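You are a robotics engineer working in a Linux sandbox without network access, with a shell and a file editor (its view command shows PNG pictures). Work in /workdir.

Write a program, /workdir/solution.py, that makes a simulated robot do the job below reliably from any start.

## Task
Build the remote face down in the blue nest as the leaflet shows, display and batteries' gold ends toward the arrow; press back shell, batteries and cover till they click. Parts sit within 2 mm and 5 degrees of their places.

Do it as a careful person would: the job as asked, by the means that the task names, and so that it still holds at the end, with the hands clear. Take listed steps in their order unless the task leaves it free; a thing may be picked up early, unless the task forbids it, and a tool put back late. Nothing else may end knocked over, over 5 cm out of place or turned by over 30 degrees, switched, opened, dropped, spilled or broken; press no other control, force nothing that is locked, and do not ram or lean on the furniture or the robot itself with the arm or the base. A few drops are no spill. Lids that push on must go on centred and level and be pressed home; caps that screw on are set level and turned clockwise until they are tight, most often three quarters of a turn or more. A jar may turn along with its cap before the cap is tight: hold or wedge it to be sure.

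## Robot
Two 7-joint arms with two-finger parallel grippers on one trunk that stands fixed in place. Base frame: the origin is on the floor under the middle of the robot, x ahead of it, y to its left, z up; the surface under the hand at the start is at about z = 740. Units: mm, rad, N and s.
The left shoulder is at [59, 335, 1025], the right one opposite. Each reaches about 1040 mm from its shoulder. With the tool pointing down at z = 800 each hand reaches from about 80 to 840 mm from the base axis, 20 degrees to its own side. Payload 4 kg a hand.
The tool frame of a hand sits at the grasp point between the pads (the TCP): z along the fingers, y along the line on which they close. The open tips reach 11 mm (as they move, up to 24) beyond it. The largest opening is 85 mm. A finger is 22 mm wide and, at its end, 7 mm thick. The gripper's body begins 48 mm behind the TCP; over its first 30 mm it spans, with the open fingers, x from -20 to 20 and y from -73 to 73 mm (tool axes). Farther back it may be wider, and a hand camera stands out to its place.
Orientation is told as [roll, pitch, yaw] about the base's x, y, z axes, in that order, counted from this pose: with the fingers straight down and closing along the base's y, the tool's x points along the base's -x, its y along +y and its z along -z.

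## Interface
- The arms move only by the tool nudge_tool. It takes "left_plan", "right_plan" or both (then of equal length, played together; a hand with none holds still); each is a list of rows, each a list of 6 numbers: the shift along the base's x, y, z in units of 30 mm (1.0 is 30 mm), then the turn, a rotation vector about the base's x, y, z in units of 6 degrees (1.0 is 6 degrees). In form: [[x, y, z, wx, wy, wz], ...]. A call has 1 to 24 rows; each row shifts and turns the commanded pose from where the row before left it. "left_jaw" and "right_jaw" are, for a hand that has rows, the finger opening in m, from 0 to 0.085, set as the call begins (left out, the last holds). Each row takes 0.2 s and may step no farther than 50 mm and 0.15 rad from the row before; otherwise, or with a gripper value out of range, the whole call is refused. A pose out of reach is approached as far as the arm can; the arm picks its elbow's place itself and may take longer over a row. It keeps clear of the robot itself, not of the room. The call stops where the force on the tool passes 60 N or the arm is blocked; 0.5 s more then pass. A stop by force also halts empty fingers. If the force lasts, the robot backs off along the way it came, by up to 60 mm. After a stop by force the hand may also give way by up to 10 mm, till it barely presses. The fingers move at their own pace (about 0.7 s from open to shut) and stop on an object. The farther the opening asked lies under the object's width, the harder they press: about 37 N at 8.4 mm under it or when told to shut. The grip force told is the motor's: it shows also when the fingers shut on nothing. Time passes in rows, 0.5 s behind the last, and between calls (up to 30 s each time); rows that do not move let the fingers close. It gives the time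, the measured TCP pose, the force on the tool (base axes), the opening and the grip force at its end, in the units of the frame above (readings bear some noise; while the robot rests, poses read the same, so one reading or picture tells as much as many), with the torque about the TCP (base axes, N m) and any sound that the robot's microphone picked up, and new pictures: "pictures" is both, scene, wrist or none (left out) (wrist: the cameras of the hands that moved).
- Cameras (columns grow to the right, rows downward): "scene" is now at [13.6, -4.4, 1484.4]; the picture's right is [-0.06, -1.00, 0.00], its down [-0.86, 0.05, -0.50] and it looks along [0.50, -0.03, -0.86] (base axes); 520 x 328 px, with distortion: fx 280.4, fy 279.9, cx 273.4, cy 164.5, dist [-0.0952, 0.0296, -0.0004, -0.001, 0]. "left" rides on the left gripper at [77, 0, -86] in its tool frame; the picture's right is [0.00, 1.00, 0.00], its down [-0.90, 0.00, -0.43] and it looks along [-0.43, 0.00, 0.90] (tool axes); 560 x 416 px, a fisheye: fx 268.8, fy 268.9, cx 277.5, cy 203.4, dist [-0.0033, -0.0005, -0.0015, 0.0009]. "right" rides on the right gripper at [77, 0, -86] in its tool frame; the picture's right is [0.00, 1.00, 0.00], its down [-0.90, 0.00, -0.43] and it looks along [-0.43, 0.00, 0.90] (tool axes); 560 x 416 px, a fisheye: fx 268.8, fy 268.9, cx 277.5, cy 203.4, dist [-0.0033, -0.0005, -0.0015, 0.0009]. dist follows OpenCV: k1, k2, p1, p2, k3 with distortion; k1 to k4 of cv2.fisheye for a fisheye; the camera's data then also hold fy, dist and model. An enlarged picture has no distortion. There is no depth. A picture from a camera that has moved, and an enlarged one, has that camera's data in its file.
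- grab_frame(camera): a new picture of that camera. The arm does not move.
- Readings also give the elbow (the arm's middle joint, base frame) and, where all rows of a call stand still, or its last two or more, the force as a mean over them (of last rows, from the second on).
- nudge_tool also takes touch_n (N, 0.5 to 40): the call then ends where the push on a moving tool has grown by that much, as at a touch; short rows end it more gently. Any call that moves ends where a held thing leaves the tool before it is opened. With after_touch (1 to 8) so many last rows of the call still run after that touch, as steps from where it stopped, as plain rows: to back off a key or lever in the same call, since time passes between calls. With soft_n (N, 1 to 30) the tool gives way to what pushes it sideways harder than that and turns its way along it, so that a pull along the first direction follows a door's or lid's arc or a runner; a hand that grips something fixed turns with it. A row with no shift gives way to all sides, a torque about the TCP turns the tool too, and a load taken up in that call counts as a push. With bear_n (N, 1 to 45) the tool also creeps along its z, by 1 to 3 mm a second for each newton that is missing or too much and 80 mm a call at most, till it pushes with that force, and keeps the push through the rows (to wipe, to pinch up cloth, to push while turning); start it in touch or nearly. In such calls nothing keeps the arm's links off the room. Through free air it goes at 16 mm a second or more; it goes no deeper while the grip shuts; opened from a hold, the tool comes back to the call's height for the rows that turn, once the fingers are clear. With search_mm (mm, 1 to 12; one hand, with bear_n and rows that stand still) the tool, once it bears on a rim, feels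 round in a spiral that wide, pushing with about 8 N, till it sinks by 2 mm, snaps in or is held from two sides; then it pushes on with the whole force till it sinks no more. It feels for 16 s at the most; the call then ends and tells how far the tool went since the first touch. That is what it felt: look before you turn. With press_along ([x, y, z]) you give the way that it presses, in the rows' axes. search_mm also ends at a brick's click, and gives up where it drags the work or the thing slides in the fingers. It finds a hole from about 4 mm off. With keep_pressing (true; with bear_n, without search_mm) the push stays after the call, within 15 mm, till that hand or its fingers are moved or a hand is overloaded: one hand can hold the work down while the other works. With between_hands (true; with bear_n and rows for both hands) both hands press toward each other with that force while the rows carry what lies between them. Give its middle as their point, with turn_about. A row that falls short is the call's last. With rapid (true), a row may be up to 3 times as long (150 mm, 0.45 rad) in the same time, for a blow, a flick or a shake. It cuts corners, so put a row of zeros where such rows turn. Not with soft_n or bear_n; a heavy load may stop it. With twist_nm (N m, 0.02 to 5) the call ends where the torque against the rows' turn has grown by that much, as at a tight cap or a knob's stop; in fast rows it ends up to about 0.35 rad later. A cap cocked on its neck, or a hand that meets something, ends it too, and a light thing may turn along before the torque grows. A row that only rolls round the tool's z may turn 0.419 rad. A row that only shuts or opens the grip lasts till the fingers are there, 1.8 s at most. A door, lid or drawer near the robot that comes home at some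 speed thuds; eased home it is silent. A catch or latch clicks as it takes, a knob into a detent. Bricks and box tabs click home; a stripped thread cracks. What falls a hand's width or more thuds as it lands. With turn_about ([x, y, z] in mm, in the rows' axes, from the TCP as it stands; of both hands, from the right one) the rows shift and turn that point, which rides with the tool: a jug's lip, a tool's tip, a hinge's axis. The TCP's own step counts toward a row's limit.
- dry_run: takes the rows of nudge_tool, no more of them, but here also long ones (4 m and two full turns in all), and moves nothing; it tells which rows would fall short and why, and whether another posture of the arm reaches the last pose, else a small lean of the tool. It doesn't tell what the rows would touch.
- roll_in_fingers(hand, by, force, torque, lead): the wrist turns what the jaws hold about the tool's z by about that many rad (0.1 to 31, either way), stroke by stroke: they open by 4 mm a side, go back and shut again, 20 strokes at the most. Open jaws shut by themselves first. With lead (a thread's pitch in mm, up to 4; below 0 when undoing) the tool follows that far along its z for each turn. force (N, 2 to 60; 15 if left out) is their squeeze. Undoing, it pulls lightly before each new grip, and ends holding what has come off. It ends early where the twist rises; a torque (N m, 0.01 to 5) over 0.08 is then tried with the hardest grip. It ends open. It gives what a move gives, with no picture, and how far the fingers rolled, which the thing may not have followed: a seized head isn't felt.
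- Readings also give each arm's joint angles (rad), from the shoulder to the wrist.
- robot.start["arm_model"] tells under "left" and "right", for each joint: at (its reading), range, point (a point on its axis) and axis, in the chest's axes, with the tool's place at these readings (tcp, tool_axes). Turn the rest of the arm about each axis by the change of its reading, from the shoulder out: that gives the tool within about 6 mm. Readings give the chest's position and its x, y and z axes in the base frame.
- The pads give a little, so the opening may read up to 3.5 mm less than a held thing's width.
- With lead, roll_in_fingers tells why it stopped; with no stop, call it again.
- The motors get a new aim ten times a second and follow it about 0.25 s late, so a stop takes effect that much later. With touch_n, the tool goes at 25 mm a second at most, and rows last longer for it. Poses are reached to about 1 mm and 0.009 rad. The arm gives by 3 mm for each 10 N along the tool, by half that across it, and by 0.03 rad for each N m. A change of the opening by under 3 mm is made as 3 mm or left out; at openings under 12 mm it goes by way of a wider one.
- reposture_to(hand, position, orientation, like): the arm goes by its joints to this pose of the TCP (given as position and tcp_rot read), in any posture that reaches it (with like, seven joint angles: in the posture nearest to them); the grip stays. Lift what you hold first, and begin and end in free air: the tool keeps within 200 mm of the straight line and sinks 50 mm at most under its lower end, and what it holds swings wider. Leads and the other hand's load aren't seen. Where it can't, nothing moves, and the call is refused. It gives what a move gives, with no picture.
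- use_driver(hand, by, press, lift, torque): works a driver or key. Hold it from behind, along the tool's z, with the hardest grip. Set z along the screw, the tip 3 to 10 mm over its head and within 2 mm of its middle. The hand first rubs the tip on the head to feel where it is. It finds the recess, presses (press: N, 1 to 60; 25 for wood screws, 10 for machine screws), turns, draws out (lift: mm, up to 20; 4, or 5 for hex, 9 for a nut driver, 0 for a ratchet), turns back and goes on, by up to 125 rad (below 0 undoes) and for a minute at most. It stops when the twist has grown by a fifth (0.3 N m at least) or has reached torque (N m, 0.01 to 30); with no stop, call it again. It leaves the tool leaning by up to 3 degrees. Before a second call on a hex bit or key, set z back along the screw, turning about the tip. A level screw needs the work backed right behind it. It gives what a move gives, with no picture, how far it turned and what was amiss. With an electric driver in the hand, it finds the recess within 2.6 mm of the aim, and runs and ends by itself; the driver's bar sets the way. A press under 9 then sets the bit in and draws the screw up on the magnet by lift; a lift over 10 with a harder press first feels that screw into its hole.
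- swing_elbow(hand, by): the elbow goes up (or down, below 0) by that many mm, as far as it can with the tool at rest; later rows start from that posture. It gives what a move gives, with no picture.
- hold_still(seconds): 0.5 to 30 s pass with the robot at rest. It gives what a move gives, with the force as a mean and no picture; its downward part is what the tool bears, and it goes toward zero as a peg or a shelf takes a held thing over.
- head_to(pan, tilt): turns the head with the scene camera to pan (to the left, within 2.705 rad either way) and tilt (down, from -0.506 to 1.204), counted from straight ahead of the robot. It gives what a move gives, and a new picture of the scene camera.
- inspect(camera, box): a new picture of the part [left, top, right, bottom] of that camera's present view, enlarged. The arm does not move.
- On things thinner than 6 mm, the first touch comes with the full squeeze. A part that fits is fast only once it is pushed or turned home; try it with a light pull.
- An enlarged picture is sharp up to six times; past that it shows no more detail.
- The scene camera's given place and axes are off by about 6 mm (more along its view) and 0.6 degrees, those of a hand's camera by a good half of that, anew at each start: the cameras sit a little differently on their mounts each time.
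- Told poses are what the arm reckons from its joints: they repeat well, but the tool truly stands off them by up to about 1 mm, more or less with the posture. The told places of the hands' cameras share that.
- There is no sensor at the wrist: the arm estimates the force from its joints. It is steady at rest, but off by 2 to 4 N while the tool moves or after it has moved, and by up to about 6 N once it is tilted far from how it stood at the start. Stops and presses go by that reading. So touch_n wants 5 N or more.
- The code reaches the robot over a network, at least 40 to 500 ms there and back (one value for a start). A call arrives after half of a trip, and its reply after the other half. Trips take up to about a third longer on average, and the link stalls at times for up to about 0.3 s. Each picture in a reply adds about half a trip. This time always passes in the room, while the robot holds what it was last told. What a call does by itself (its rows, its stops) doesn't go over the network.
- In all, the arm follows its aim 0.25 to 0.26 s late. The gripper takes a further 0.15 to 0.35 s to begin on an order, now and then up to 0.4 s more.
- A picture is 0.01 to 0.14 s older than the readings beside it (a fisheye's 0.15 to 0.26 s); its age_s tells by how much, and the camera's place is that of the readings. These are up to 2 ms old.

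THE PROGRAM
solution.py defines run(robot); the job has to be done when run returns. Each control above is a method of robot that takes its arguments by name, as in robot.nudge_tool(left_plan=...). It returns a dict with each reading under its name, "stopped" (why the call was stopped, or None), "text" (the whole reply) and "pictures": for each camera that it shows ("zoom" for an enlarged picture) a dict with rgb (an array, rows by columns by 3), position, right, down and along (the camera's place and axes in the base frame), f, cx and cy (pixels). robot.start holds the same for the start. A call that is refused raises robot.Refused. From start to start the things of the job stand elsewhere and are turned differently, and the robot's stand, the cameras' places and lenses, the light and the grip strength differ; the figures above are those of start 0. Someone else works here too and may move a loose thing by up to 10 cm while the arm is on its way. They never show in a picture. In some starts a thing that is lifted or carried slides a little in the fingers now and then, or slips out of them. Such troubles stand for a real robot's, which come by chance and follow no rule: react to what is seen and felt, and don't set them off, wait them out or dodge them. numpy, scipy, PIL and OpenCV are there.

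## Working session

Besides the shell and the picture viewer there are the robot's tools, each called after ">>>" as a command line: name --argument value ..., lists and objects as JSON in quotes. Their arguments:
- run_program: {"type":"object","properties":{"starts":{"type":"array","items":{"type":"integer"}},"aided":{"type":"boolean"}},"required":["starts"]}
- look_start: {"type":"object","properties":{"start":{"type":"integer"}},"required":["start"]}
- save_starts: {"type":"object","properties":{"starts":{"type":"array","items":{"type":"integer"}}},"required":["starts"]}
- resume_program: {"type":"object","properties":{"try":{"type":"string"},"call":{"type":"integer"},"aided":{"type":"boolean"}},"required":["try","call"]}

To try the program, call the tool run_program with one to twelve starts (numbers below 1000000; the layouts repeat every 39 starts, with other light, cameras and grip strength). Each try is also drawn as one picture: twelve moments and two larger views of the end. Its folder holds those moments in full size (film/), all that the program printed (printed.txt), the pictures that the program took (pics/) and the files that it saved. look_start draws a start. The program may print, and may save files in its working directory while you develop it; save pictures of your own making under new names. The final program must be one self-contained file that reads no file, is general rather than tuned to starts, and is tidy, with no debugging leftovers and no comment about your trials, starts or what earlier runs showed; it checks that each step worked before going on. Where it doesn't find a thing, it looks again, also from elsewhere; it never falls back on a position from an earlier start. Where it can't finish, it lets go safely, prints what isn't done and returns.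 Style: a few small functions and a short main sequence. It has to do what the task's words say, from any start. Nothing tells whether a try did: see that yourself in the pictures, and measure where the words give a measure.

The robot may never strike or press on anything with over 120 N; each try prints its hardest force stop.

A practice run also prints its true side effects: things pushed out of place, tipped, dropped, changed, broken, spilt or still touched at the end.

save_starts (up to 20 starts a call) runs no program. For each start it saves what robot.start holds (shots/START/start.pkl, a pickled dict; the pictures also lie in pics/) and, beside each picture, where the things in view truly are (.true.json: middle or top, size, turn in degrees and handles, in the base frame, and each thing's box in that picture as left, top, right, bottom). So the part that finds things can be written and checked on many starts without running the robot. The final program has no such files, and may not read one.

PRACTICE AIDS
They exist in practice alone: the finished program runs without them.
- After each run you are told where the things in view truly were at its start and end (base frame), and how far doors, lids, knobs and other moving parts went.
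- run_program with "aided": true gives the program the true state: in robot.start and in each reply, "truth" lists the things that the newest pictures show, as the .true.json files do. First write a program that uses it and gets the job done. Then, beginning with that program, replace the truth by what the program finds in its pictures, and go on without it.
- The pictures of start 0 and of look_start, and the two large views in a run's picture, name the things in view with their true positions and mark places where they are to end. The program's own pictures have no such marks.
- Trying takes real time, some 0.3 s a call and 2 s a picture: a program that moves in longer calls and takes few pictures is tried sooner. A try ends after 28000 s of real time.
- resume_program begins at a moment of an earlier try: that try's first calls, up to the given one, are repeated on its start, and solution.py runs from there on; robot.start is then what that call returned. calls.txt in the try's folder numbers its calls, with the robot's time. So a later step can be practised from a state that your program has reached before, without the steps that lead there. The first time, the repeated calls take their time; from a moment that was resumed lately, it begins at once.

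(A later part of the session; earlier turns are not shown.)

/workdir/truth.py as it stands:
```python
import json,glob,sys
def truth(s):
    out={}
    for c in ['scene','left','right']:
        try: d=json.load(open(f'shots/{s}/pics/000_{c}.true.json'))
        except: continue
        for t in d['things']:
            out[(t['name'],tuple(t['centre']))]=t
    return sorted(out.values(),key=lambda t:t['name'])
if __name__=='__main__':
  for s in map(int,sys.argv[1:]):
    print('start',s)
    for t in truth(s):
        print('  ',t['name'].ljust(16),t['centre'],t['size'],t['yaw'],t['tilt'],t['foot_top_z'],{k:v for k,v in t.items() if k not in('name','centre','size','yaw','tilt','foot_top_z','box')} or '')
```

```bash
cd /workdir; ls -R runs/004_start0; cat runs/004_start0/printed.txt runs/004_start0/calls.txt
```

```text
runs/004_start0:
calls.txt
film
film.png
pics
printed.txt
solution.py

runs/004_start0/film:
00_0s.png
01_0s.png
02_0s.png
03_2s.png
04_2s.png
05_2s.png
06_2s.png
07_2s.png
08_2s.png
09_4s.png
10_4s.png
11_4s.png

runs/004_start0/pics:
000_left.json
000_left.png
000_right.json
000_right.png
000_scene.json
000_scene.png
001_zoom.json
001_zoom.png
002_scene.json
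002_scene.png
003_zoom.json
003_zoom.png
004_zoom.json
004_zoom.png
005_zoom.json
005_zoom.png
006_zoom.json
006_zoom.png
2.47 times; it has an f, cx and cy of its own
{'position': array([  37.2,    0. , 1521.3]), 'right': array([ 7.e-04, -1.e+00,  0.e+00]), 'down': array([-5.641e-01, -4.000e-04, -8.257e-01]), 'along': array([ 8.257e-01,  5.000e-04, -5.641e-01]), 'f': 692.1, 'cx': 281.1, 'cy': 213.0, 'age_s': 0.093} (327, 520, 3)
{'position': array([ 419.2,  221.8, 1146.8]), 'right': array([-2.e-04,  1.e+00, -4.e-04]), 'down': array([9.026e-01, 4.000e-04, 4.305e-01]), 'along': array([ 4.305e-01, -2.000e-04, -9.026e-01]), 'f': 1123.1, 'cx': 638.1, 'cy': 152.0, 'age_s': 0.203} (560, 560, 3)
dict_keys(['stopped', 'text', '2.84 times; it has an f, cx and cy of its own', 'truth', 'pictures'])
1 0.2 s inspect
2 1.9 s head_to
3 2.5 s inspect
4 2.9 s inspect
5 3.5 s inspect
6 4.0 s inspect
```

View /workdir/runs/004_start0/film.png

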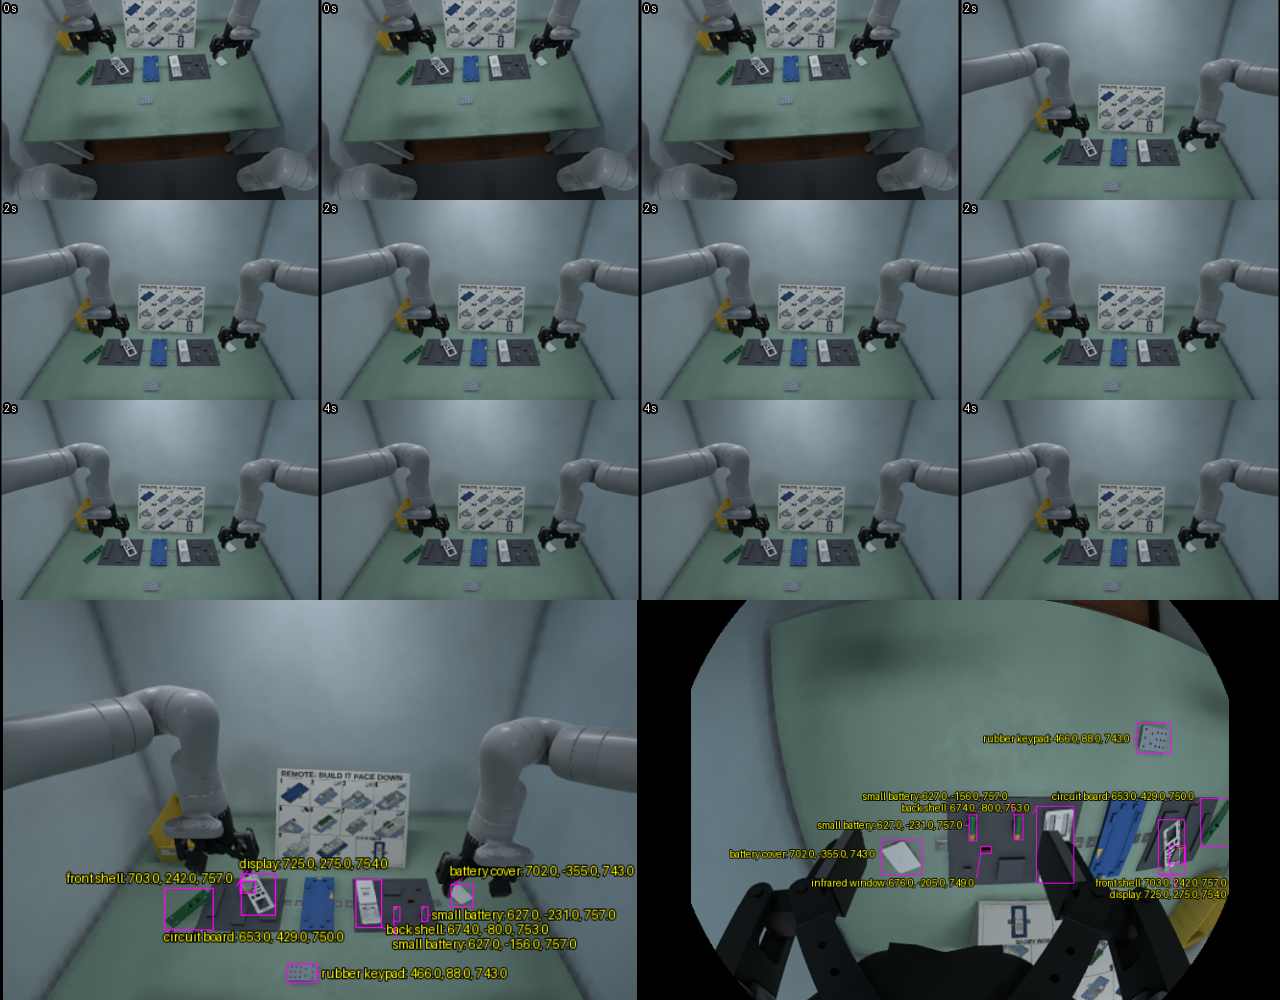

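View /workdir/runs/004_start0/pics/003_zoom.png

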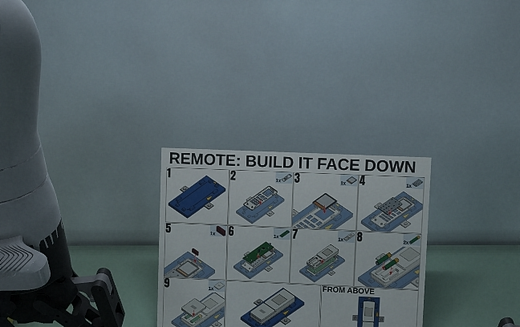

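View /workdir/runs/004_start0/pics/004_zoom.png

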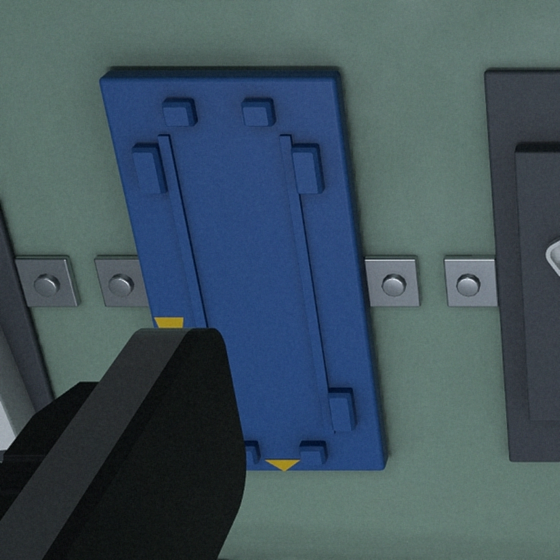

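View /workdir/runs/004_start0/pics/005_zoom.png

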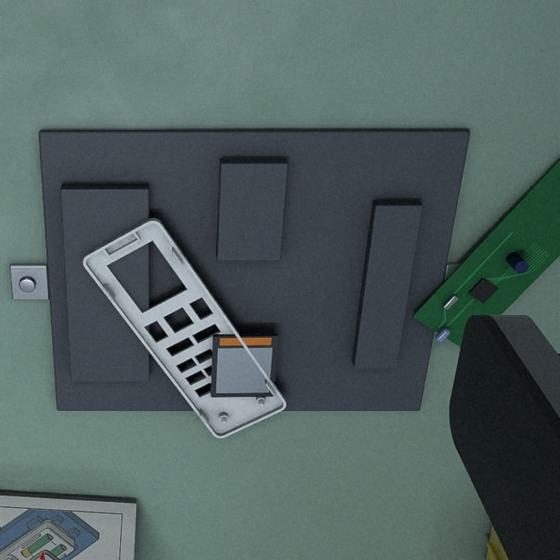

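View /workdir/runs/004_start0/pics/006_zoom.png

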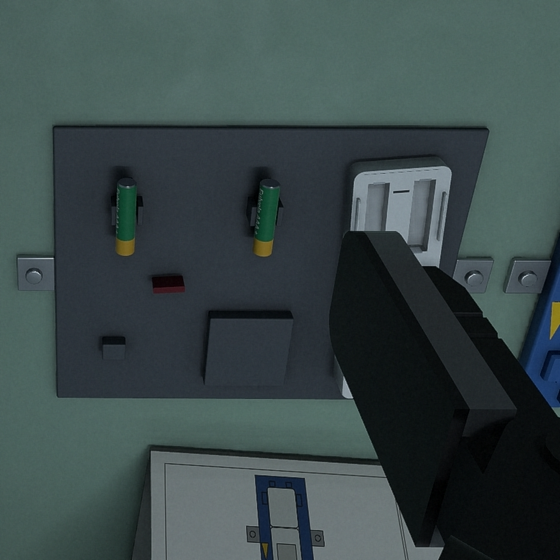

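```bash
cd /workdir; cat > solution.py <<'E'
import numpy as np
def run(robot):
    r=robot.head_to(pan=0.05,tilt=0.65)
    print({k:v for k,v in r['pictures']['scene'].items() if k!='rgb'})
    for y in (120,150,180):
      for x in (225,270):
        r=robot.inspect(camera='scene',box=[x,y,x+70,y+44])
E
```

```text
(no output)
```

>>> run_program --starts '[0]'

```text
start 0: the program ran to its end; ended at 5 s after 7 calls; force stops 0; side effects: none; picture: runs/005_start0/film.png
truly, at the start (base frame, mm): front shell middle [703.0, 242.0, 757.0], turned 122.0 degrees; rubber keypad middle [466.0, 88.0, 743.0], turned 180.0 degrees; display middle [725.0, 275.0, 754.0], turned -90.0 degrees; circuit board middle [653.0, 429.0, 750.0], turned -125.0 degrees; infrared window middle [676.0, -205.0, 749.0], turned -86.0 degrees; back shell middle [674.0, -80.0, 753.0], turned -85.0 degrees; small battery middle [627.0, -156.0, 757.0], turned -90.0 degrees; small battery middle [627.0, -231.0, 757.0], turned -90.0 degrees; battery cover middle [702.0, -355.0, 743.0], turned 117.0 degrees
truly, at the end (base frame, mm): front shell middle [703.0, 242.0, 757.0], turned 122.0 degrees; rubber keypad middle [466.0, 88.0, 743.0], turned 180.0 degrees; display middle [725.0, 275.0, 754.0], turned -90.0 degrees; circuit board middle [653.0, 429.0, 750.0], turned -125.0 degrees; infrared window middle [676.0, -205.0, 749.0], turned -86.0 degrees; back shell middle [674.0, -80.0, 753.0], turned -85.0 degrees; small battery middle [627.0, -156.0, 757.0], turned -90.0 degrees; small battery middle [627.0, -231.0, 757.0], turned -90.0 degrees; battery cover middle [702.0, -355.0, 743.0], turned 117.0 degrees
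{'position': array([  35.3,    4.6, 1516.6]), 'right': array([ 0.05  , -0.9987,  0.    ]), 'down': array([-0.6051, -0.0303, -0.7956]), 'along': array([ 0.7946,  0.0398, -0.6058]), 'f': 280.4, 'cx': 273.4, 'cy': 164.5, 'fy': 279.9, 'dist': array([-0.0952,  0.0296, -0.0004, -0.001 ,  0.    ]), 'model': 'radial', 'age_s': 0.085}
```

```bash
cd /workdir; cat > mos.py <<'E'
import sys
from PIL import Image, ImageDraw
def mos(files,out,cols=2,w=None,label=True):
    ims=[Image.open(f).convert('RGB') if isinstance(f,str) else Image.fromarray(f) for f in files]
    if w: ims=[i.resize((w,int(i.height*w/i.width)),Image.LANCZOS) for i in ims]
    W=max(i.width for i in ims);H=max(i.height for i in ims)
    rows=(len(ims)+cols-1)//cols
    m=Image.new('RGB',(W*cols,H*rows))
    for k,i in enumerate(ims):
        m.paste(i,((k%cols)*W,(k//cols)*H))
        if label and isinstance(files[k],str): ImageDraw.Draw(m).text(((k%cols)*W+2,(k//cols)*H+2),'/'.join(files[k].split('/')[-3:]).replace('pics/',''),fill=(255,255,0))
    m.save(out)
if __name__=='__main__':
    mos(sys.argv[4:],sys.argv[1],int(sys.argv[2]),int(sys.argv[3]))
E
python3 mos.py /tmp/m.png 2 700 runs/005_start0/pics/00[2-7]_zoom.png
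```

```text
(no output)
```

View /tmp/m.png

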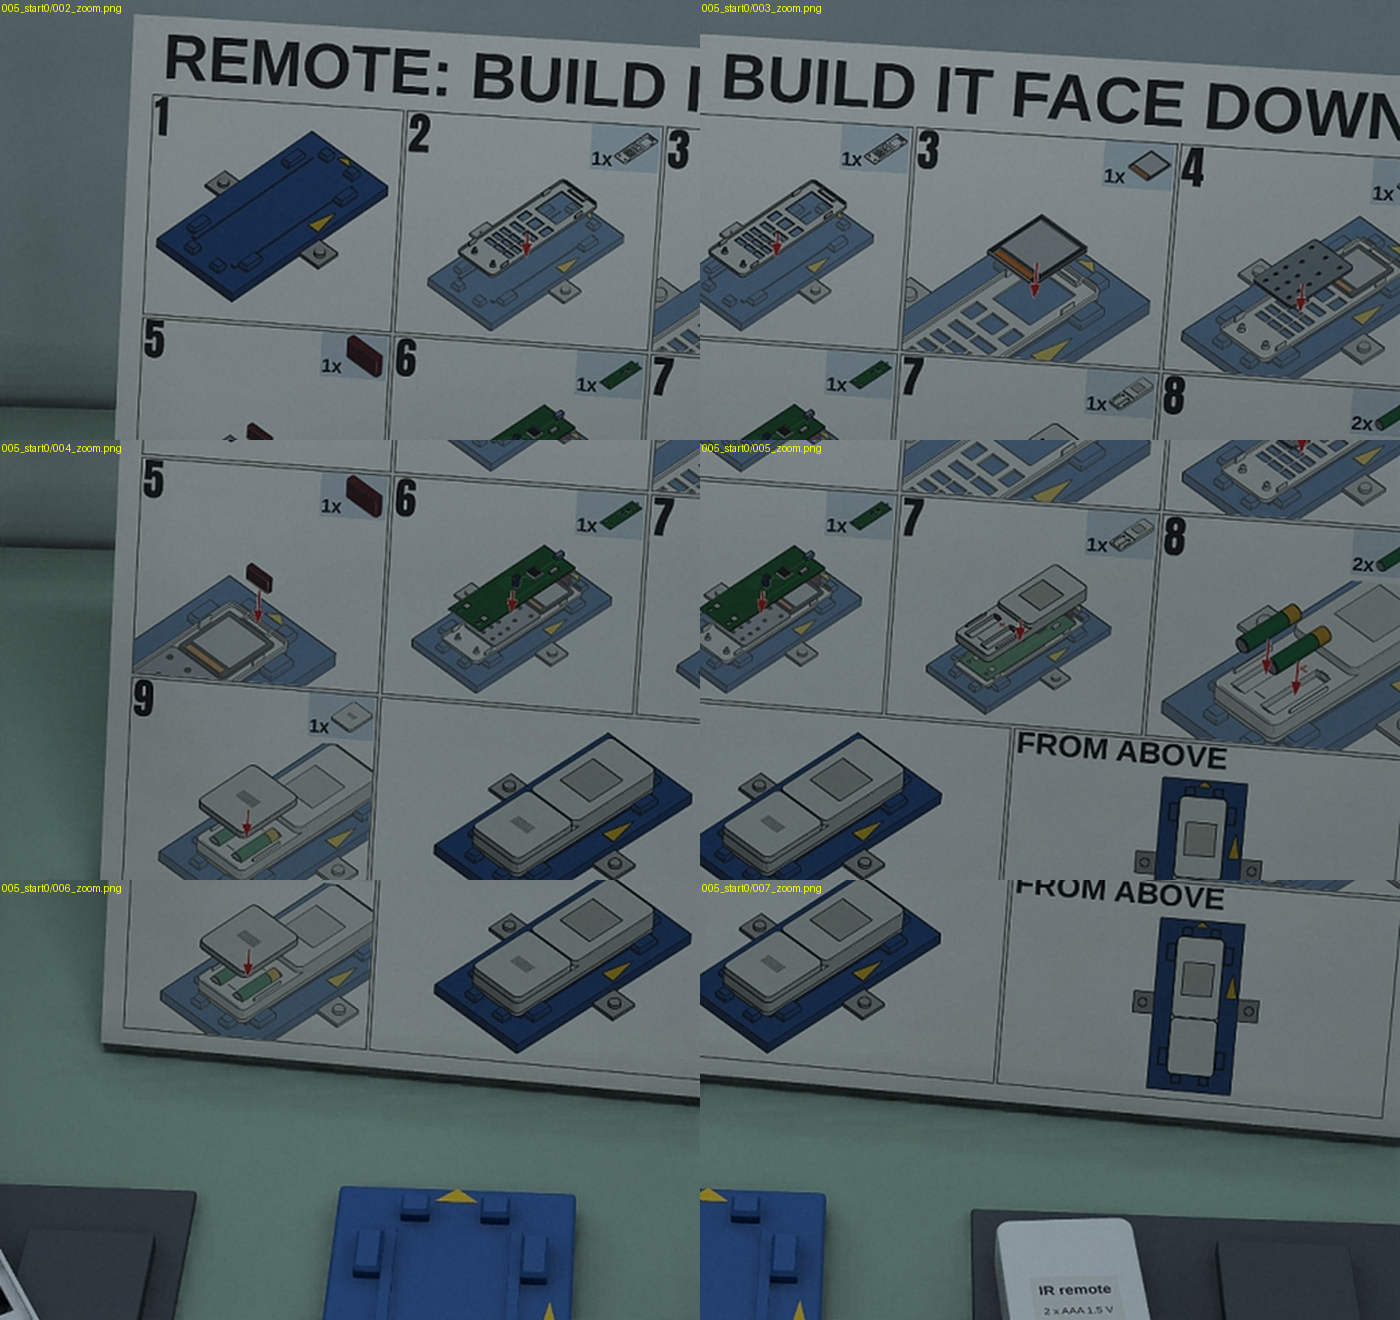

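```bash
cd /workdir; mkdir -p dev
cat > dev/lib0.py <<'E'
import numpy as np, pickle, time
from scipy.spatial.transform import Rotation as Rot
R0=np.diag([-1.,1.,-1.])
def rz(deg): return Rot.from_euler('z',deg,degrees=True).as_matrix()
def ry(deg): return Rot.from_euler('y',deg,degrees=True).as_matrix()
def rx(deg): return Rot.from_euler('x',deg,degrees=True).as_matrix()
class Bot:
    def __init__(s,robot):
        s.r=robot; s.last=robot.start; s.log=[]
    def pose(s,h):
        return np.array(s.last[h+'_position'],float), Rot.from_euler('xyz',s.last[h+'_tcp_rot']).as_matrix()
    def rows(s,h,p,R,step=45,astep=0.14,n=None):
        p0,Ra=s.pose(h)
        d=np.array(p,float)-p0; w=Rot.from_matrix(R@Ra.T).as_rotvec()
        n=n or max(1,int(np.ceil(max(np.linalg.norm(d)/step,np.linalg.norm(w)/astep))))
        return [list(d/n/30)+list(w/n/np.radians(6))]*n
    def nudge(s,h,rows,jaw=None,**k):
        a={h+'_plan':rows}
        if jaw is not None: a[h+'_jaw']=jaw/1000
        s.last=s.r.nudge_tool(**a,**k); return s.last
    def move(s,h,p,R,jaw=None,step=45,**k):
        rows=s.rows(h,p,R,step)
        while len(rows)>24:
            s.nudge(h,rows[:24],jaw); rows=rows[24:]
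        return s.nudge(h,rows,jaw,**k)
    def say(s,h,tag=''):
        r=s.last
        print(tag,'t',r['time'],r[h+'_position'],r[h+'_tcp_rot'],'F',r[h+'_wrist_force'],'T',r[h+'_wrist_torque'],'w',r[h+'_grip_width'],r[h+'_finger_force'],'q7',r[h+'_joint angles'][6],r['stopped'],[l for l in r['text'].split('\n') if ':' not in l or 'sound' in l or 'hear' in l] or '')
    def zoom(s,h,pt,half=47,tag=''):
        p,R=s.pose(h); T=R@R0
        c=p+T@[77,0,-86]
        ax=T@np.array([[0,1,0],[-.9026,0,-.4305],[-.4305,0,.9026]]).T
        v=ax.T@(np.array(pt)-c); r=np.hypot(v[0],v[1]); th=np.arctan2(r,v[2])
        k=s.r.start['pictures'].get(h) or dict(f=268.8,cx=277.5,cy=203.4)
        u=k['cx']+k['f']*th*v[0]/max(r,1e-9); w=k['cy']+k['f']*th*v[1]/max(r,1e-9)
        o=s.r.inspect(camera=h,box=[int(max(0,u-half)),int(max(0,w-half)),int(min(560,u+half)),int(min(416,w+half))])
        z=dict(o['pictures']['zoom']); z.update(tag=tag,hand=h,tcp=p,R=R,truth=o.get('truth'),jaw=s.last[h+'_grip_width'])
        s.log.append(z); return z
    def save(s): pickle.dump(s.log,open('log.pkl','wb'))
def thing(robot,name,k=0):
    return [t for t in robot.start['truth'] if t['name']==name][k]
E
cat dev/lib0.py - > solution.py <<'E'
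def run(robot):
    b=Bot(robot)
    print(robot.start['truth'])
    def view(h,pt,d,yaw,half,tag,back=0):
        # camera above the point
        R=rz(yaw)
        p=np.array(pt,float)+R@[77-back,0,0]+[0,0,d-86]
        b.move(h,p,R); b.say(h,tag)
        b.zoom(h,pt,half,tag)
    for n,d,half in [('front shell',200,110),('display',170,50),('rubber keypad',170,65),('circuit board',200,110)]:
        t=thing(robot,n)
        view('left',t['centre'],d,0,half,n,back=40)
    b.move('left',[450,300,1000],np.eye(3))
    for n,d,half in [('back shell',200,110),('battery cover',170,70),('infrared window',170,47),('small battery',170,50)]:
        t=thing(robot,n)
        view('right',t['centre'],d,0,half,n,back=40)
    print(b.last['text'])
    b.save()
E
```

```text
(no output)
```

>>> run_program --starts '[2]' --aided true

```text
start 2: the program ran to its end; ended at 20 s after 17 calls; force stops 0; side effects: none; picture: runs/006_start2/film.png
truly, at the start (base frame, mm): front shell middle [478.0, 120.0, 744.0], turned -163.0 degrees; rubber keypad middle [678.0, 401.0, 743.0], turned -80.0 degrees; display middle [674.0, 221.0, 754.0], turned -84.0 degrees; circuit board middle [662.0, 87.0, 751.0], turned -88.0 degrees; infrared window middle [697.0, -254.0, 749.0], turned -82.0 degrees; back shell middle [469.0, -110.0, 751.0], turned -82.0 degrees; small battery middle [577.0, -206.0, 757.0], turned -90.0 degrees; small battery middle [577.0, -281.0, 757.0], turned -90.0 degrees; battery cover middle [475.0, -338.0, 743.0], turned -136.0 degrees; leaflet middle [865.0, 55.0, 873.0], turned -88.0 degrees
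truly, at the end (base frame, mm): front shell middle [478.0, 120.0, 744.0], turned -163.0 degrees; rubber keypad middle [678.0, 401.0, 743.0], turned -80.0 degrees; display middle [674.0, 221.0, 754.0], turned -84.0 degrees; circuit board middle [662.0, 87.0, 751.0], turned -88.0 degrees; infrared window middle [697.0, -254.0, 749.0], turned -82.0 degrees; back shell middle [469.0, -110.0, 751.0], turned -82.0 degrees; small battery middle [577.0, -206.0, 757.0], turned -90.0 degrees; small battery middle [577.0, -281.0, 757.0], turned -90.0 degrees; battery cover middle [475.0, -338.0, 743.0], turned -136.0 degrees; leaflet middle [865.0, 55.0, 873.0], turned -88.0 degrees
-82.0, 'tilt': 2, 'foot_top_z': [740.0, 762.0]}, {'name': 'small battery', 'centre': [577.0, -206.0, 757.0], 'size': [10.0, 44.0, 10.0], 'yaw': -90.0, 'tilt': 10, 'foot_top_z': [751.0, 763.0]}, {'name': 'small battery', 'centre': [577.0, -281.0, 757.0], 'size': [10.0, 44.0, 10.0], 'yaw': -90.0, 'tilt': 10, 'foot_top_z': [751.0, 763.0]}, {'name': 'battery cover', 'centre': [475.0, -338.0, 743.0], 'size': [50.0, 63.0, 6.0], 'yaw': -136.0, 'tilt': 0, 'foot_top_z': [740.0, 746.0]}, {'name': 'leaflet', 'centre': [865.0, 55.0, 873.0], 'size': [420.0, 193.0, 265.0], 'yaw': -88.0, 'tilt': 0, 'foot_top_z': [740.0, 1005.0]}]
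front shell t 1.4 [515.1, 119.0, 858.2] [0.002, 0.002, 0.002] F [-0.5, 1.4, 0.9] T [-0.12, -0.09, 0.13] w 85.2 0.0 q7 2.353 None 
display t 3.1 [711.1, 221.7, 837.7] [-0.004, 0.006, 0.002] F [-1.9, -1.2, 0.6] T [0.18, -0.33, 0.06] w 85.2 0.1 q7 2.765 None 
rubber keypad t 4.7 [714.7, 400.3, 826.8] [-0.004, -0.007, -0.005] F [-0.6, -0.8, -1.5] T [0.27, -0.06, 0.01] w 85.2 0.0 q7 3.025 None 
circuit board t 7.8 [698.7, 88.0, 865.5] [0.007, 0.0, -0.002] F [-0.3, -0.6, -1.3] T [0.1, -0.1, 0.04] w 85.2 0.1 q7 2.621 None 
back shell t 13.5 [505.7, -110.9, 866.2] [0.0, -0.002, 0.0] F [-1.0, 0.1, 1.1] T [0.01, -0.15, 0.2] w 85.2 0.1 q7 2.093 None 
battery cover t 16.4 [513.2, -337.2, 826.8] [0.0, -0.002, 0.002] F [-1.8, -0.3, 1.5] T [0.07, -0.29, 0.13] w 85.2 0.1 q7 2.44 None 
infrared window t 18.4 [733.7, -253.6, 832.4] [0.004, 0.008, 0.0] F [-1.6, 0.2, -0.3] T [0.11, -0.32, 0.07] w 85.2 0.0 q7 2.747 None 
small battery t 19.8 [613.5, -206.1, 841.2] [-0.005, -0.009, -0.002] F [-1.2, -0.2, 2.7] T [0.29, -0.13, 0.09] w 85.2 0.0 q7 2.377 None 
time: 19.8
left_position: [450.5, 299.0, 999.8]
left_tcp_rot: [-0.002, 0.001, -0.002]
left_wrist_force: [-1.0, -0.3, 0.9]
left_wrist_torque: [0.14, -0.09, 0.14]
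left_grip_width: 85.2
left_finger_force: 0.1
left_joint angles: [-0.456, 0.325, -0.702, 1.709, 0.222, 1.192, 2.84]
left_elbow: [174.0, 394.0, 1425.1]
right_position: [613.5, -206.1, 841.2]
right_tcp_rot: [-0.005, -0.009, -0.002]
right_wrist_force: [-1.2, -0.2, 2.7]
right_wrist_torque: [0.29, -0.13, 0.09]
right_grip_width: 85.2
right_finger_force: 0.0
right_joint angles: [-0.211, 0.991, -0.916, 1.323, 0.803, 1.199, 2.377]
right_elbow: [399.8, -411.0, 1260.0]
right joints allow a turn about the tool's z of: [6.283, -0.873]
chest position: [-0.0, 0.1, 1024.6]
chest axes: [[1.0, -0.0001, 0.0], [0.0001, 1.0, 0.0], [0.0, 0.0, 1.0]]
head pan, tilt: [0.003, 0.955]
```

```bash
cd /workdir; ls runs/006_start2 runs/006_start2/pics; python3 mos.py /tmp/m.png 2 0 runs/006_start2/pics/00[1-4]_zoom.png; python3 mos.py /tmp/m2.png 2 0 runs/006_start2/pics/00[5-8]_zoom.png
```

```text
runs/006_start2:
calls.txt
film
film.png
log.pkl
pics
printed.txt
solution.py

runs/006_start2/pics:
000_left.json
000_left.png
000_right.json
000_right.png
000_scene.json
000_scene.png
002_zoom.json
002_zoom.png
004_zoom.json
004_zoom.png
006_zoom.json
006_zoom.png
009_zoom.json
009_zoom.png
013_zoom.json
013_zoom.png
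015_zoom.json
015_zoom.png
017_zoom.json
017_zoom.png
020_zoom.json
020_zoom.png
```

View /tmp/m.png

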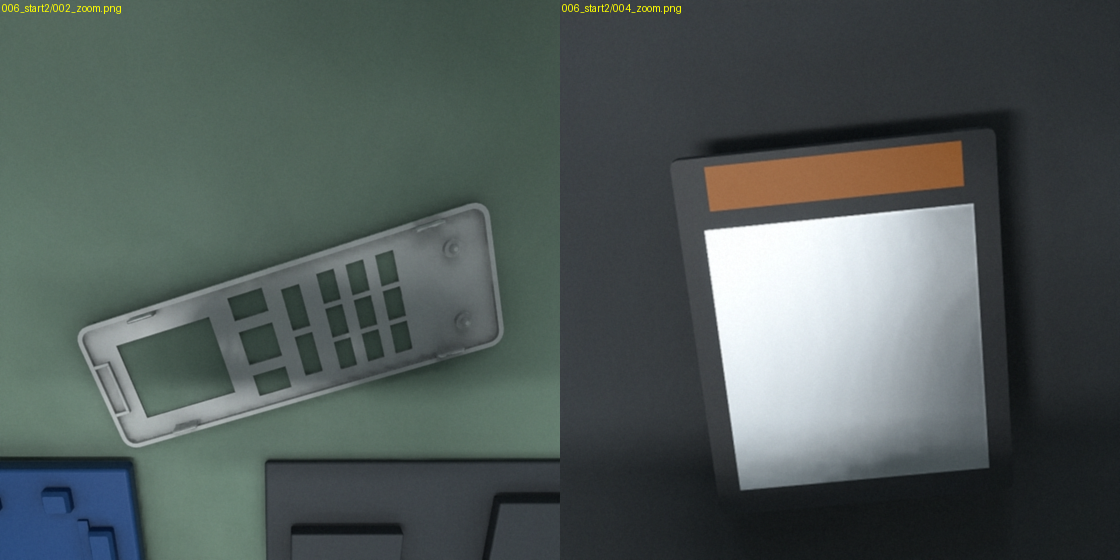

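View /tmp/m2.png

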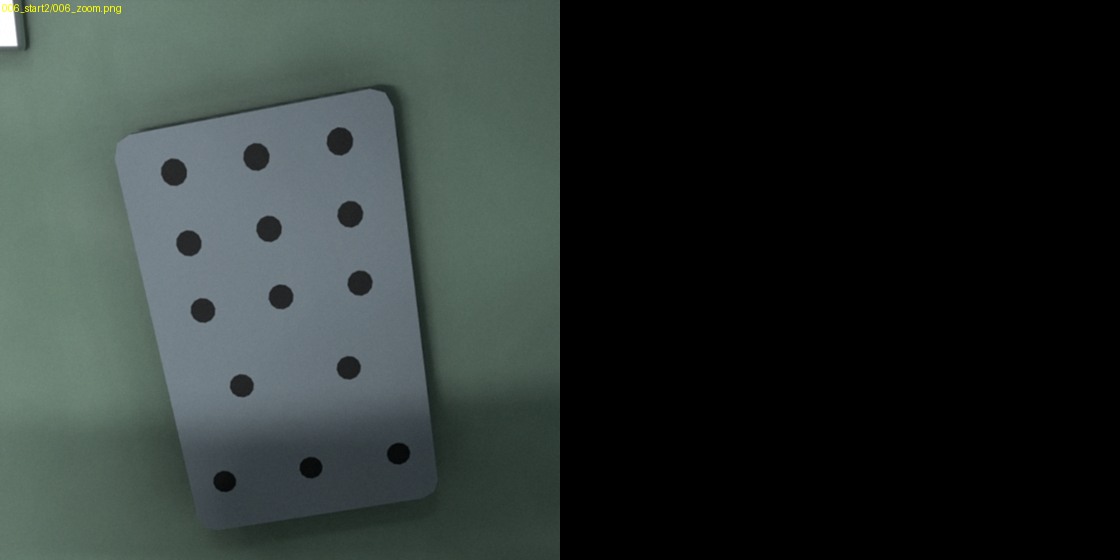

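```bash
cd /workdir; python3 mos.py /tmp/m.png 3 0 runs/006_start2/pics/0{09,13,15,17,20}_zoom.png
```

```text
(no output)
```

View /tmp/m.png

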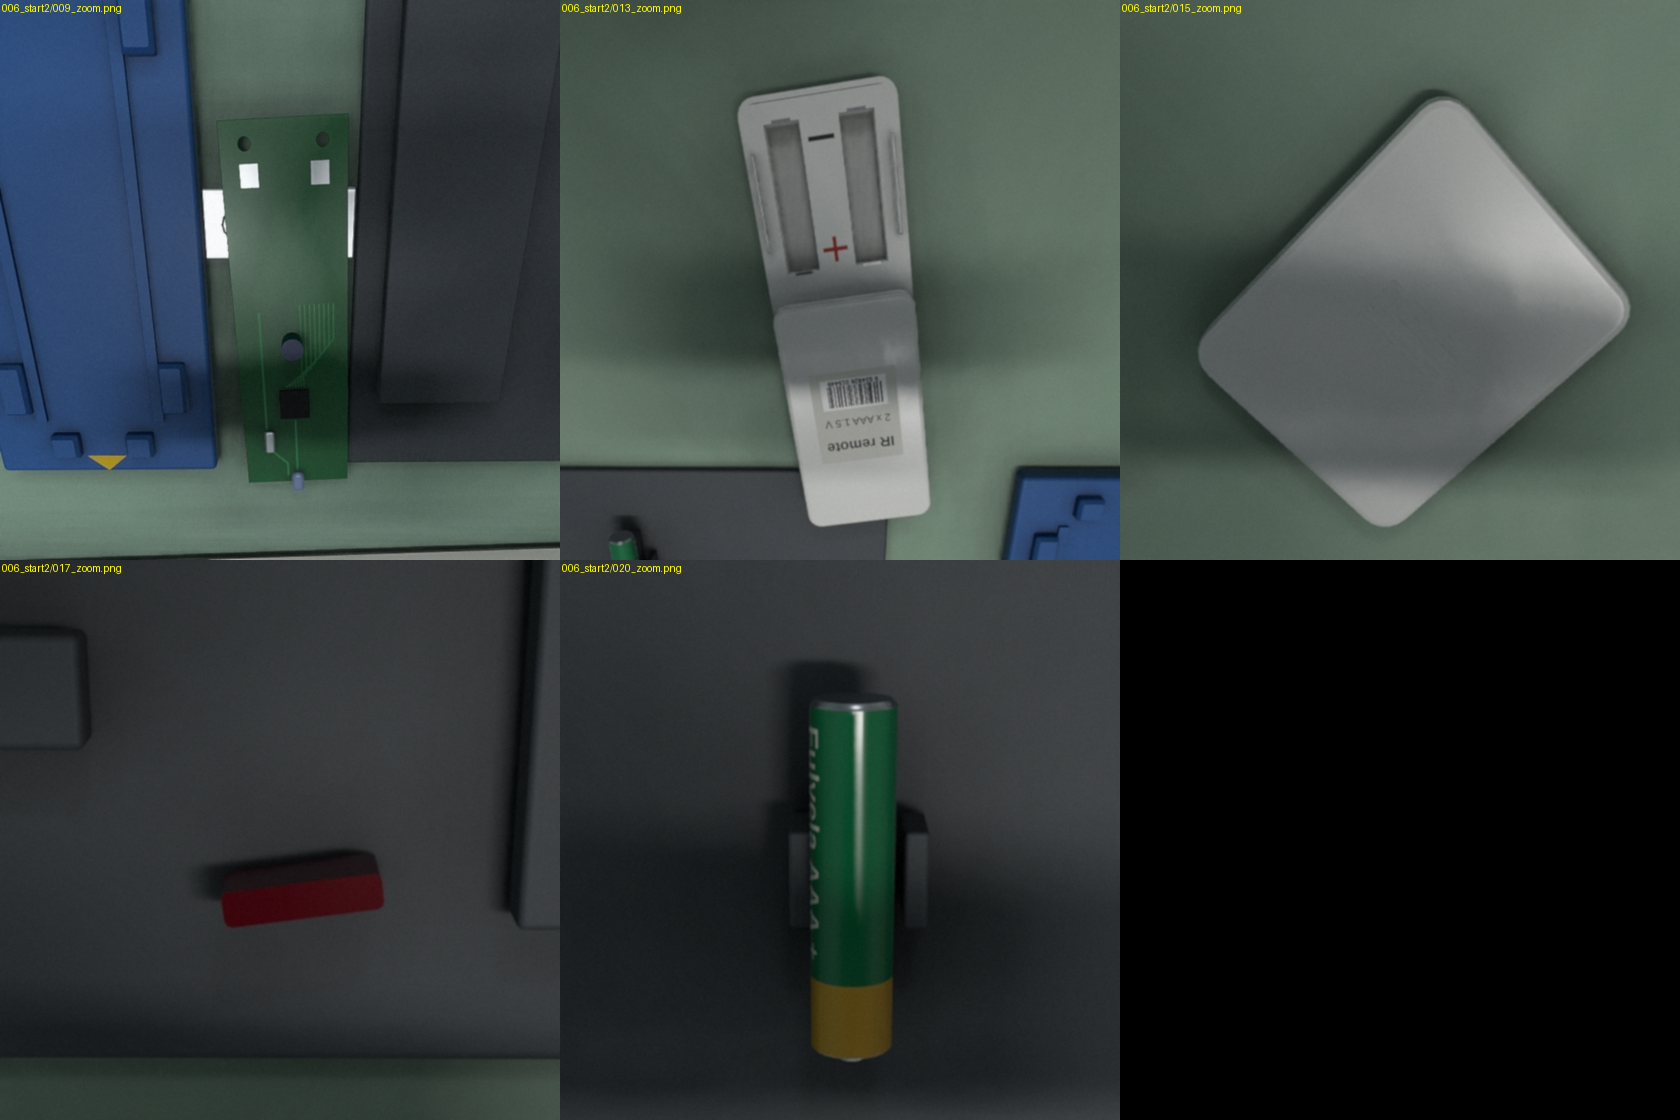

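```bash
cd /workdir; cat >> dev/lib0.py <<'E'
class Viewer:
    def __init__(s,b): s.b=b; s.yaw={'left':0.,'right':0.}
    def goto(s,h,p,yaw,R=None,jaw=None,**k):
        b=s.b; R=rz(yaw) if R is None else R
        while abs(yaw-s.yaw[h])>150:
            s.yaw[h]+=np.sign(yaw-s.yaw[h])*100
            p0,_=b.pose(h); b.move(h,[p0[0],p0[1],max(p0[2],p[2])],rz(s.yaw[h]))
        s.yaw[h]=yaw
        return b.move(h,p,R,jaw,**k)
    def view(s,h,pt,d,yaw,size,tag,ang=15,tilt=0,side=0):
        # ang: angle of the ray from the tool z toward the fingers; tilt: lean of the tool
        R=rz(yaw)@ry(-tilt)@rx(side)
        ray=R@np.array([np.sin(np.radians(ang)),0,-np.cos(np.radians(ang))])
        p=np.array(pt,float)-d*ray+R@[77,0,-86]
        s.goto(h,p,yaw,R); s.b.say(h,tag)
        return s.b.zoom(h,pt,max(47,269*np.arctan(size/2/d)),tag)
E
cat dev/lib0.py - > solution.py <<'E'
def run(robot):
    b=Bot(robot); v=Viewer(b)
    key=thing(robot,'rubber keypad')['centre']
    nest=[675,50,752]
    for h,sg in (('left',1),('right',-1)):
        for yaw,d,ang,tilt,side in [(0,170,10,0,0),(0,260,10,0,0),(0,200,35,0,0),(0,200,25,20,0),(0,200,10,0,20),(90,170,10,0,0),(90,200,35,0,0),(180,170,10,0,0),(180,200,35,0,0),(270,170,10,0,0)]:
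            v.view(h,key,d,sg*yaw,100,'key',ang,tilt,side)
        for yaw,d,ang in [(270,220,10),(180,220,10),(90,220,10),(90,230,35),(0,220,10),(0,230,35)]:
            v.view(h,nest,d,sg*yaw,220,'nest',ang)
        v.goto(h,[450,sg*350,1000],0)
    for y in (140,-30):
      for z in (930,800):
        v.view('left',[880,y,z],300,0,220,'leaf',25,40)
    b.save()
E
```

```text
(no output)
```

>>> run_program --starts '[0]' --aided true

```text
start 0: the program ran to its end; ended at 113 s after 74 calls; force stops 0; side effects: none; picture: runs/007_start0/film.png
truly, at the start (base frame, mm): front shell middle [703.0, 242.0, 757.0], turned 122.0 degrees; rubber keypad middle [466.0, 88.0, 743.0], turned 180.0 degrees; display middle [725.0, 275.0, 754.0], turned -90.0 degrees; circuit board middle [653.0, 429.0, 750.0], turned -125.0 degrees; infrared window middle [676.0, -205.0, 749.0], turned -86.0 degrees; back shell middle [674.0, -80.0, 753.0], turned -85.0 degrees; small battery middle [627.0, -156.0, 757.0], turned -90.0 degrees; small battery middle [627.0, -231.0, 757.0], turned -90.0 degrees; battery cover middle [702.0, -355.0, 743.0], turned 117.0 degrees
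truly, at the end (base frame, mm): front shell middle [703.0, 242.0, 757.0], turned 122.0 degrees; rubber keypad middle [466.0, 88.0, 743.0], turned 180.0 degrees; display middle [725.0, 275.0, 754.0], turned -90.0 degrees; circuit board middle [653.0, 429.0, 750.0], turned -125.0 degrees; infrared window middle [676.0, -205.0, 749.0], turned -86.0 degrees; back shell middle [674.0, -80.0, 753.0], turned -85.0 degrees; small battery middle [627.0, -156.0, 757.0], turned -90.0 degrees; small battery middle [627.0, -231.0, 757.0], turned -90.0 degrees; battery cover middle [702.0, -355.0, 743.0], turned 117.0 degrees; leaflet middle [926.0, -7.0, 873.0], turned -95.0 degrees
 0.0 q7 2.766 None 
key t 54.3 [513.4, 88.4, 824.5] [-0.005, 0.002, -0.001] F [-0.7, -1.7, -1.1] T [0.44, -0.27, 0.08] w 85.1 0.0 q7 2.033 None 
key t 56.0 [497.1, 87.6, 912.9] [0.005, -0.005, 0.002] F [-1.1, -1.2, -1.5] T [0.32, -0.09, 0.06] w 85.1 0.0 q7 2.047 None 
key t 58.0 [428.8, 87.6, 821.5] [0.002, -0.002, 0.0] F [-0.5, -0.1, -0.1] T [0.25, -0.25, -0.12] w 85.1 0.0 q7 1.852 None 
key t 59.9 [426.7, 87.8, 829.8] [-0.005, -0.345, 0.003] F [-0.3, -1.4, -2.2] T [0.48, -0.27, -0.09] w 85.1 0.1 q7 1.449 None 
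key t 62.1 [508.5, 50.9, 846.7] [0.351, 0.002, -0.005] F [-0.3, -1.8, -1.6] T [0.42, 0.0, 0.18] w 85.1 0.1 q7 2.119 None 
key t 66.0 [466.5, 39.9, 824.5] [0.003, -0.002, -1.569] F [0.4, 0.3, -1.0] T [0.17, -0.09, -0.08] w 85.1 0.0 q7 0.63 None 
key t 67.7 [466.5, 125.3, 820.3] [-0.005, -0.003, -1.571] F [-0.3, -2.5, -1.8] T [0.59, -0.14, -0.17] w 85.1 0.0 q7 0.569 None 
key t 71.3 [418.0, 88.5, 824.6] [0.001, 0.01, -3.142] F [0.2, 1.6, -2.5] T [-0.13, 0.01, -0.01] w 85.1 0.0 q7 -0.805 None 
key t 73.0 [503.8, 88.9, 820.1] [0.0, -0.01, 3.142] F [-0.6, -0.2, -0.4] T [0.23, -0.21, -0.22] w 85.1 0.0 q7 -0.698 None 
key t 76.8 [465.1, 135.2, 825.7] [0.002, 0.003, 1.571] F [1.4, -2.3, -0.7] T [0.32, -0.02, -0.15] w 85.1 0.0 q7 -2.178 None 
nest t 81.2 [641.7, 94.1, 873.2] [-0.009, 0.002, 1.571] F [-0.4, 0.1, -2.6] T [-0.02, 0.04, -0.16] w 85.1 0.0 q7 -2.189 None 
nest t 84.9 [636.1, 49.3, 883.4] [-0.002, -0.003, -3.14] F [0.2, 0.3, -2.3] T [0.21, 0.11, -0.05] w 85.1 0.0 q7 -0.449 None 
nest t 88.6 [674.7, 11.2, 881.3] [0.007, 0.0, -1.573] F [-0.1, 0.8, -3.2] T [-0.12, 0.02, -0.09] w 85.1 0.0 q7 1.119 None 
nest t 91.6 [672.3, 51.7, 868.7] [0.009, 0.002, -1.576] F [2.1, -1.6, -1.4] T [0.39, 0.16, -0.04] w 85.1 0.1 q7 1.014 None 
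nest t 94.6 [675.8, 50.9, 870.0] [0.018, 0.0, -1.381] F [-0.5, -1.2, -3.1] T [0.34, -0.03, -0.12] w 85.1 0.1 q7 1.213 None 
nest t 98.0 [619.5, 49.4, 854.1] [-0.005, 0.009, 0.009] F [-0.9, -0.2, -0.6] T [0.17, -0.24, -0.14] w 85.1 0.0 q7 2.644 None 
leaf t 105.1 [722.1, 141.6, 1041.1] [0.002, -0.695, 0.0] F [1.8, 1.9, -0.1] T [-0.15, 0.23, -0.07] w 85.1 0.0 q7 2.3 None 
leaf t 107.7 [721.4, 139.7, 909.3] [0.0, -0.698, 0.002] F [2.2, 2.9, 1.2] T [-0.3, 0.48, -0.1] w 85.1 0.1 q7 1.97 None 
leaf t 110.0 [722.9, -30.5, 1039.7] [-0.001, -0.697, 0.0] F [2.7, 2.5, 0.6] T [-0.38, 0.34, 0.05] w 85.1 0.0 q7 2.15 None 
leaf t 112.7 [723.0, -29.7, 912.7] [-0.005, -0.701, 0.0] F [2.5, 1.7, 1.3] T [-0.26, 0.36, -0.04] w 85.1 0.0 q7 1.895 None
```

```bash
cd /workdir; head -17 runs/007_start0/printed.txt | cut -c1-70,120-; sed -n 56,66p runs/007_start0/calls.txt; python3 - <<'E'
import pickle,sys
sys.path.insert(0,'.')
from mos import mos
L=pickle.load(open('runs/007_start0/log.pkl','rb'))
import numpy as np
mos([np.clip(z['rgb'][::-1,::-1]*1.3,0,255).astype(np.uint8) for z in L if z['tag']=='leaf'],'/tmp/m.png',2,750)
mos([z['rgb'] for z in L if z['tag']=='nest'][:6],'/tmp/m2.png',3)
E
```

```text
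key t 2.9 [513.3, 88.2, 824.8] [0.0, 0.0, 0.0] F [-0.3, -0.7, -0.2] T 
key t 5.4 [498.7, 86.8, 911.5] [0.0, 0.0, 0.0] F [1.9, 1.8, -1.3] T [-
key t 7.3 [427.8, 89.1, 821.6] [0.002, -0.002, 0.0] F [1.4, 2.2, -0.6]
key t 10.0 [426.3, 87.4, 829.7] [-0.002, -0.344, 0.0] F [1.7, 1.5, 1.1
key t 12.5 [508.1, 50.9, 847.5] [0.347, 0.002, 0.002] F [1.4, 0.8, -0. 
key t 16.1 [466.9, 134.9, 825.2] [-0.002, -0.007, 1.567] F [1.6, -0.1,one 
key t 17.9 [465.9, 50.0, 820.2] [0.0, 0.0, 1.573] F [3.3, 1.8, 0.2] T 
key t 21.8 [419.0, 88.6, 825.0] [0.005, 0.003, 3.14] F [1.3, -0.4, -0. 
key t 24.3 [502.5, 86.9, 821.0] [0.0, -0.002, -3.138] F [1.3, 0.2, 0.1 
key t 28.1 [467.4, 40.7, 825.6] [-0.004, 0.002, -1.568] F [1.8, 0.5, 0e 
nest t 30.7 [674.8, 11.3, 881.8] [0.004, 0.0, -1.571] F [2.1, 1.6, -1.ne 
nest t 35.2 [636.2, 50.6, 882.2] [0.0, 0.0, 3.136] F [0.9, -0.2, -0.3]
nest t 38.9 [675.0, 88.6, 882.9] [-0.005, -0.002, 1.569] F [2.7, -0.3,ne 
nest t 41.6 [675.9, -4.8, 855.0] [0.004, 0.007, 1.576] F [1.4, -0.4, -one 
nest t 45.4 [713.6, 50.2, 882.0] [0.002, -0.004, 0.0] F [1.8, 1.2, -0.e 
nest t 48.4 [620.6, 49.8, 853.9] [0.0, 0.002, 0.0] F [1.0, 0.0, -1.3] 
key t 54.3 [513.4, 88.4, 824.5] [-0.005, 0.002, -0.001] F [-0.7, -1.7,None 
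56 84.9 s nudge_tool
57 85.2 s inspect
58 88.6 s nudge_tool
59 88.9 s inspect
60 91.6 s nudge_tool
61 92.0 s inspect
62 94.6 s nudge_tool
63 94.9 s inspect
64 98.0 s nudge_tool
65 98.3 s inspect
66 101.9 s nudge_tool
```

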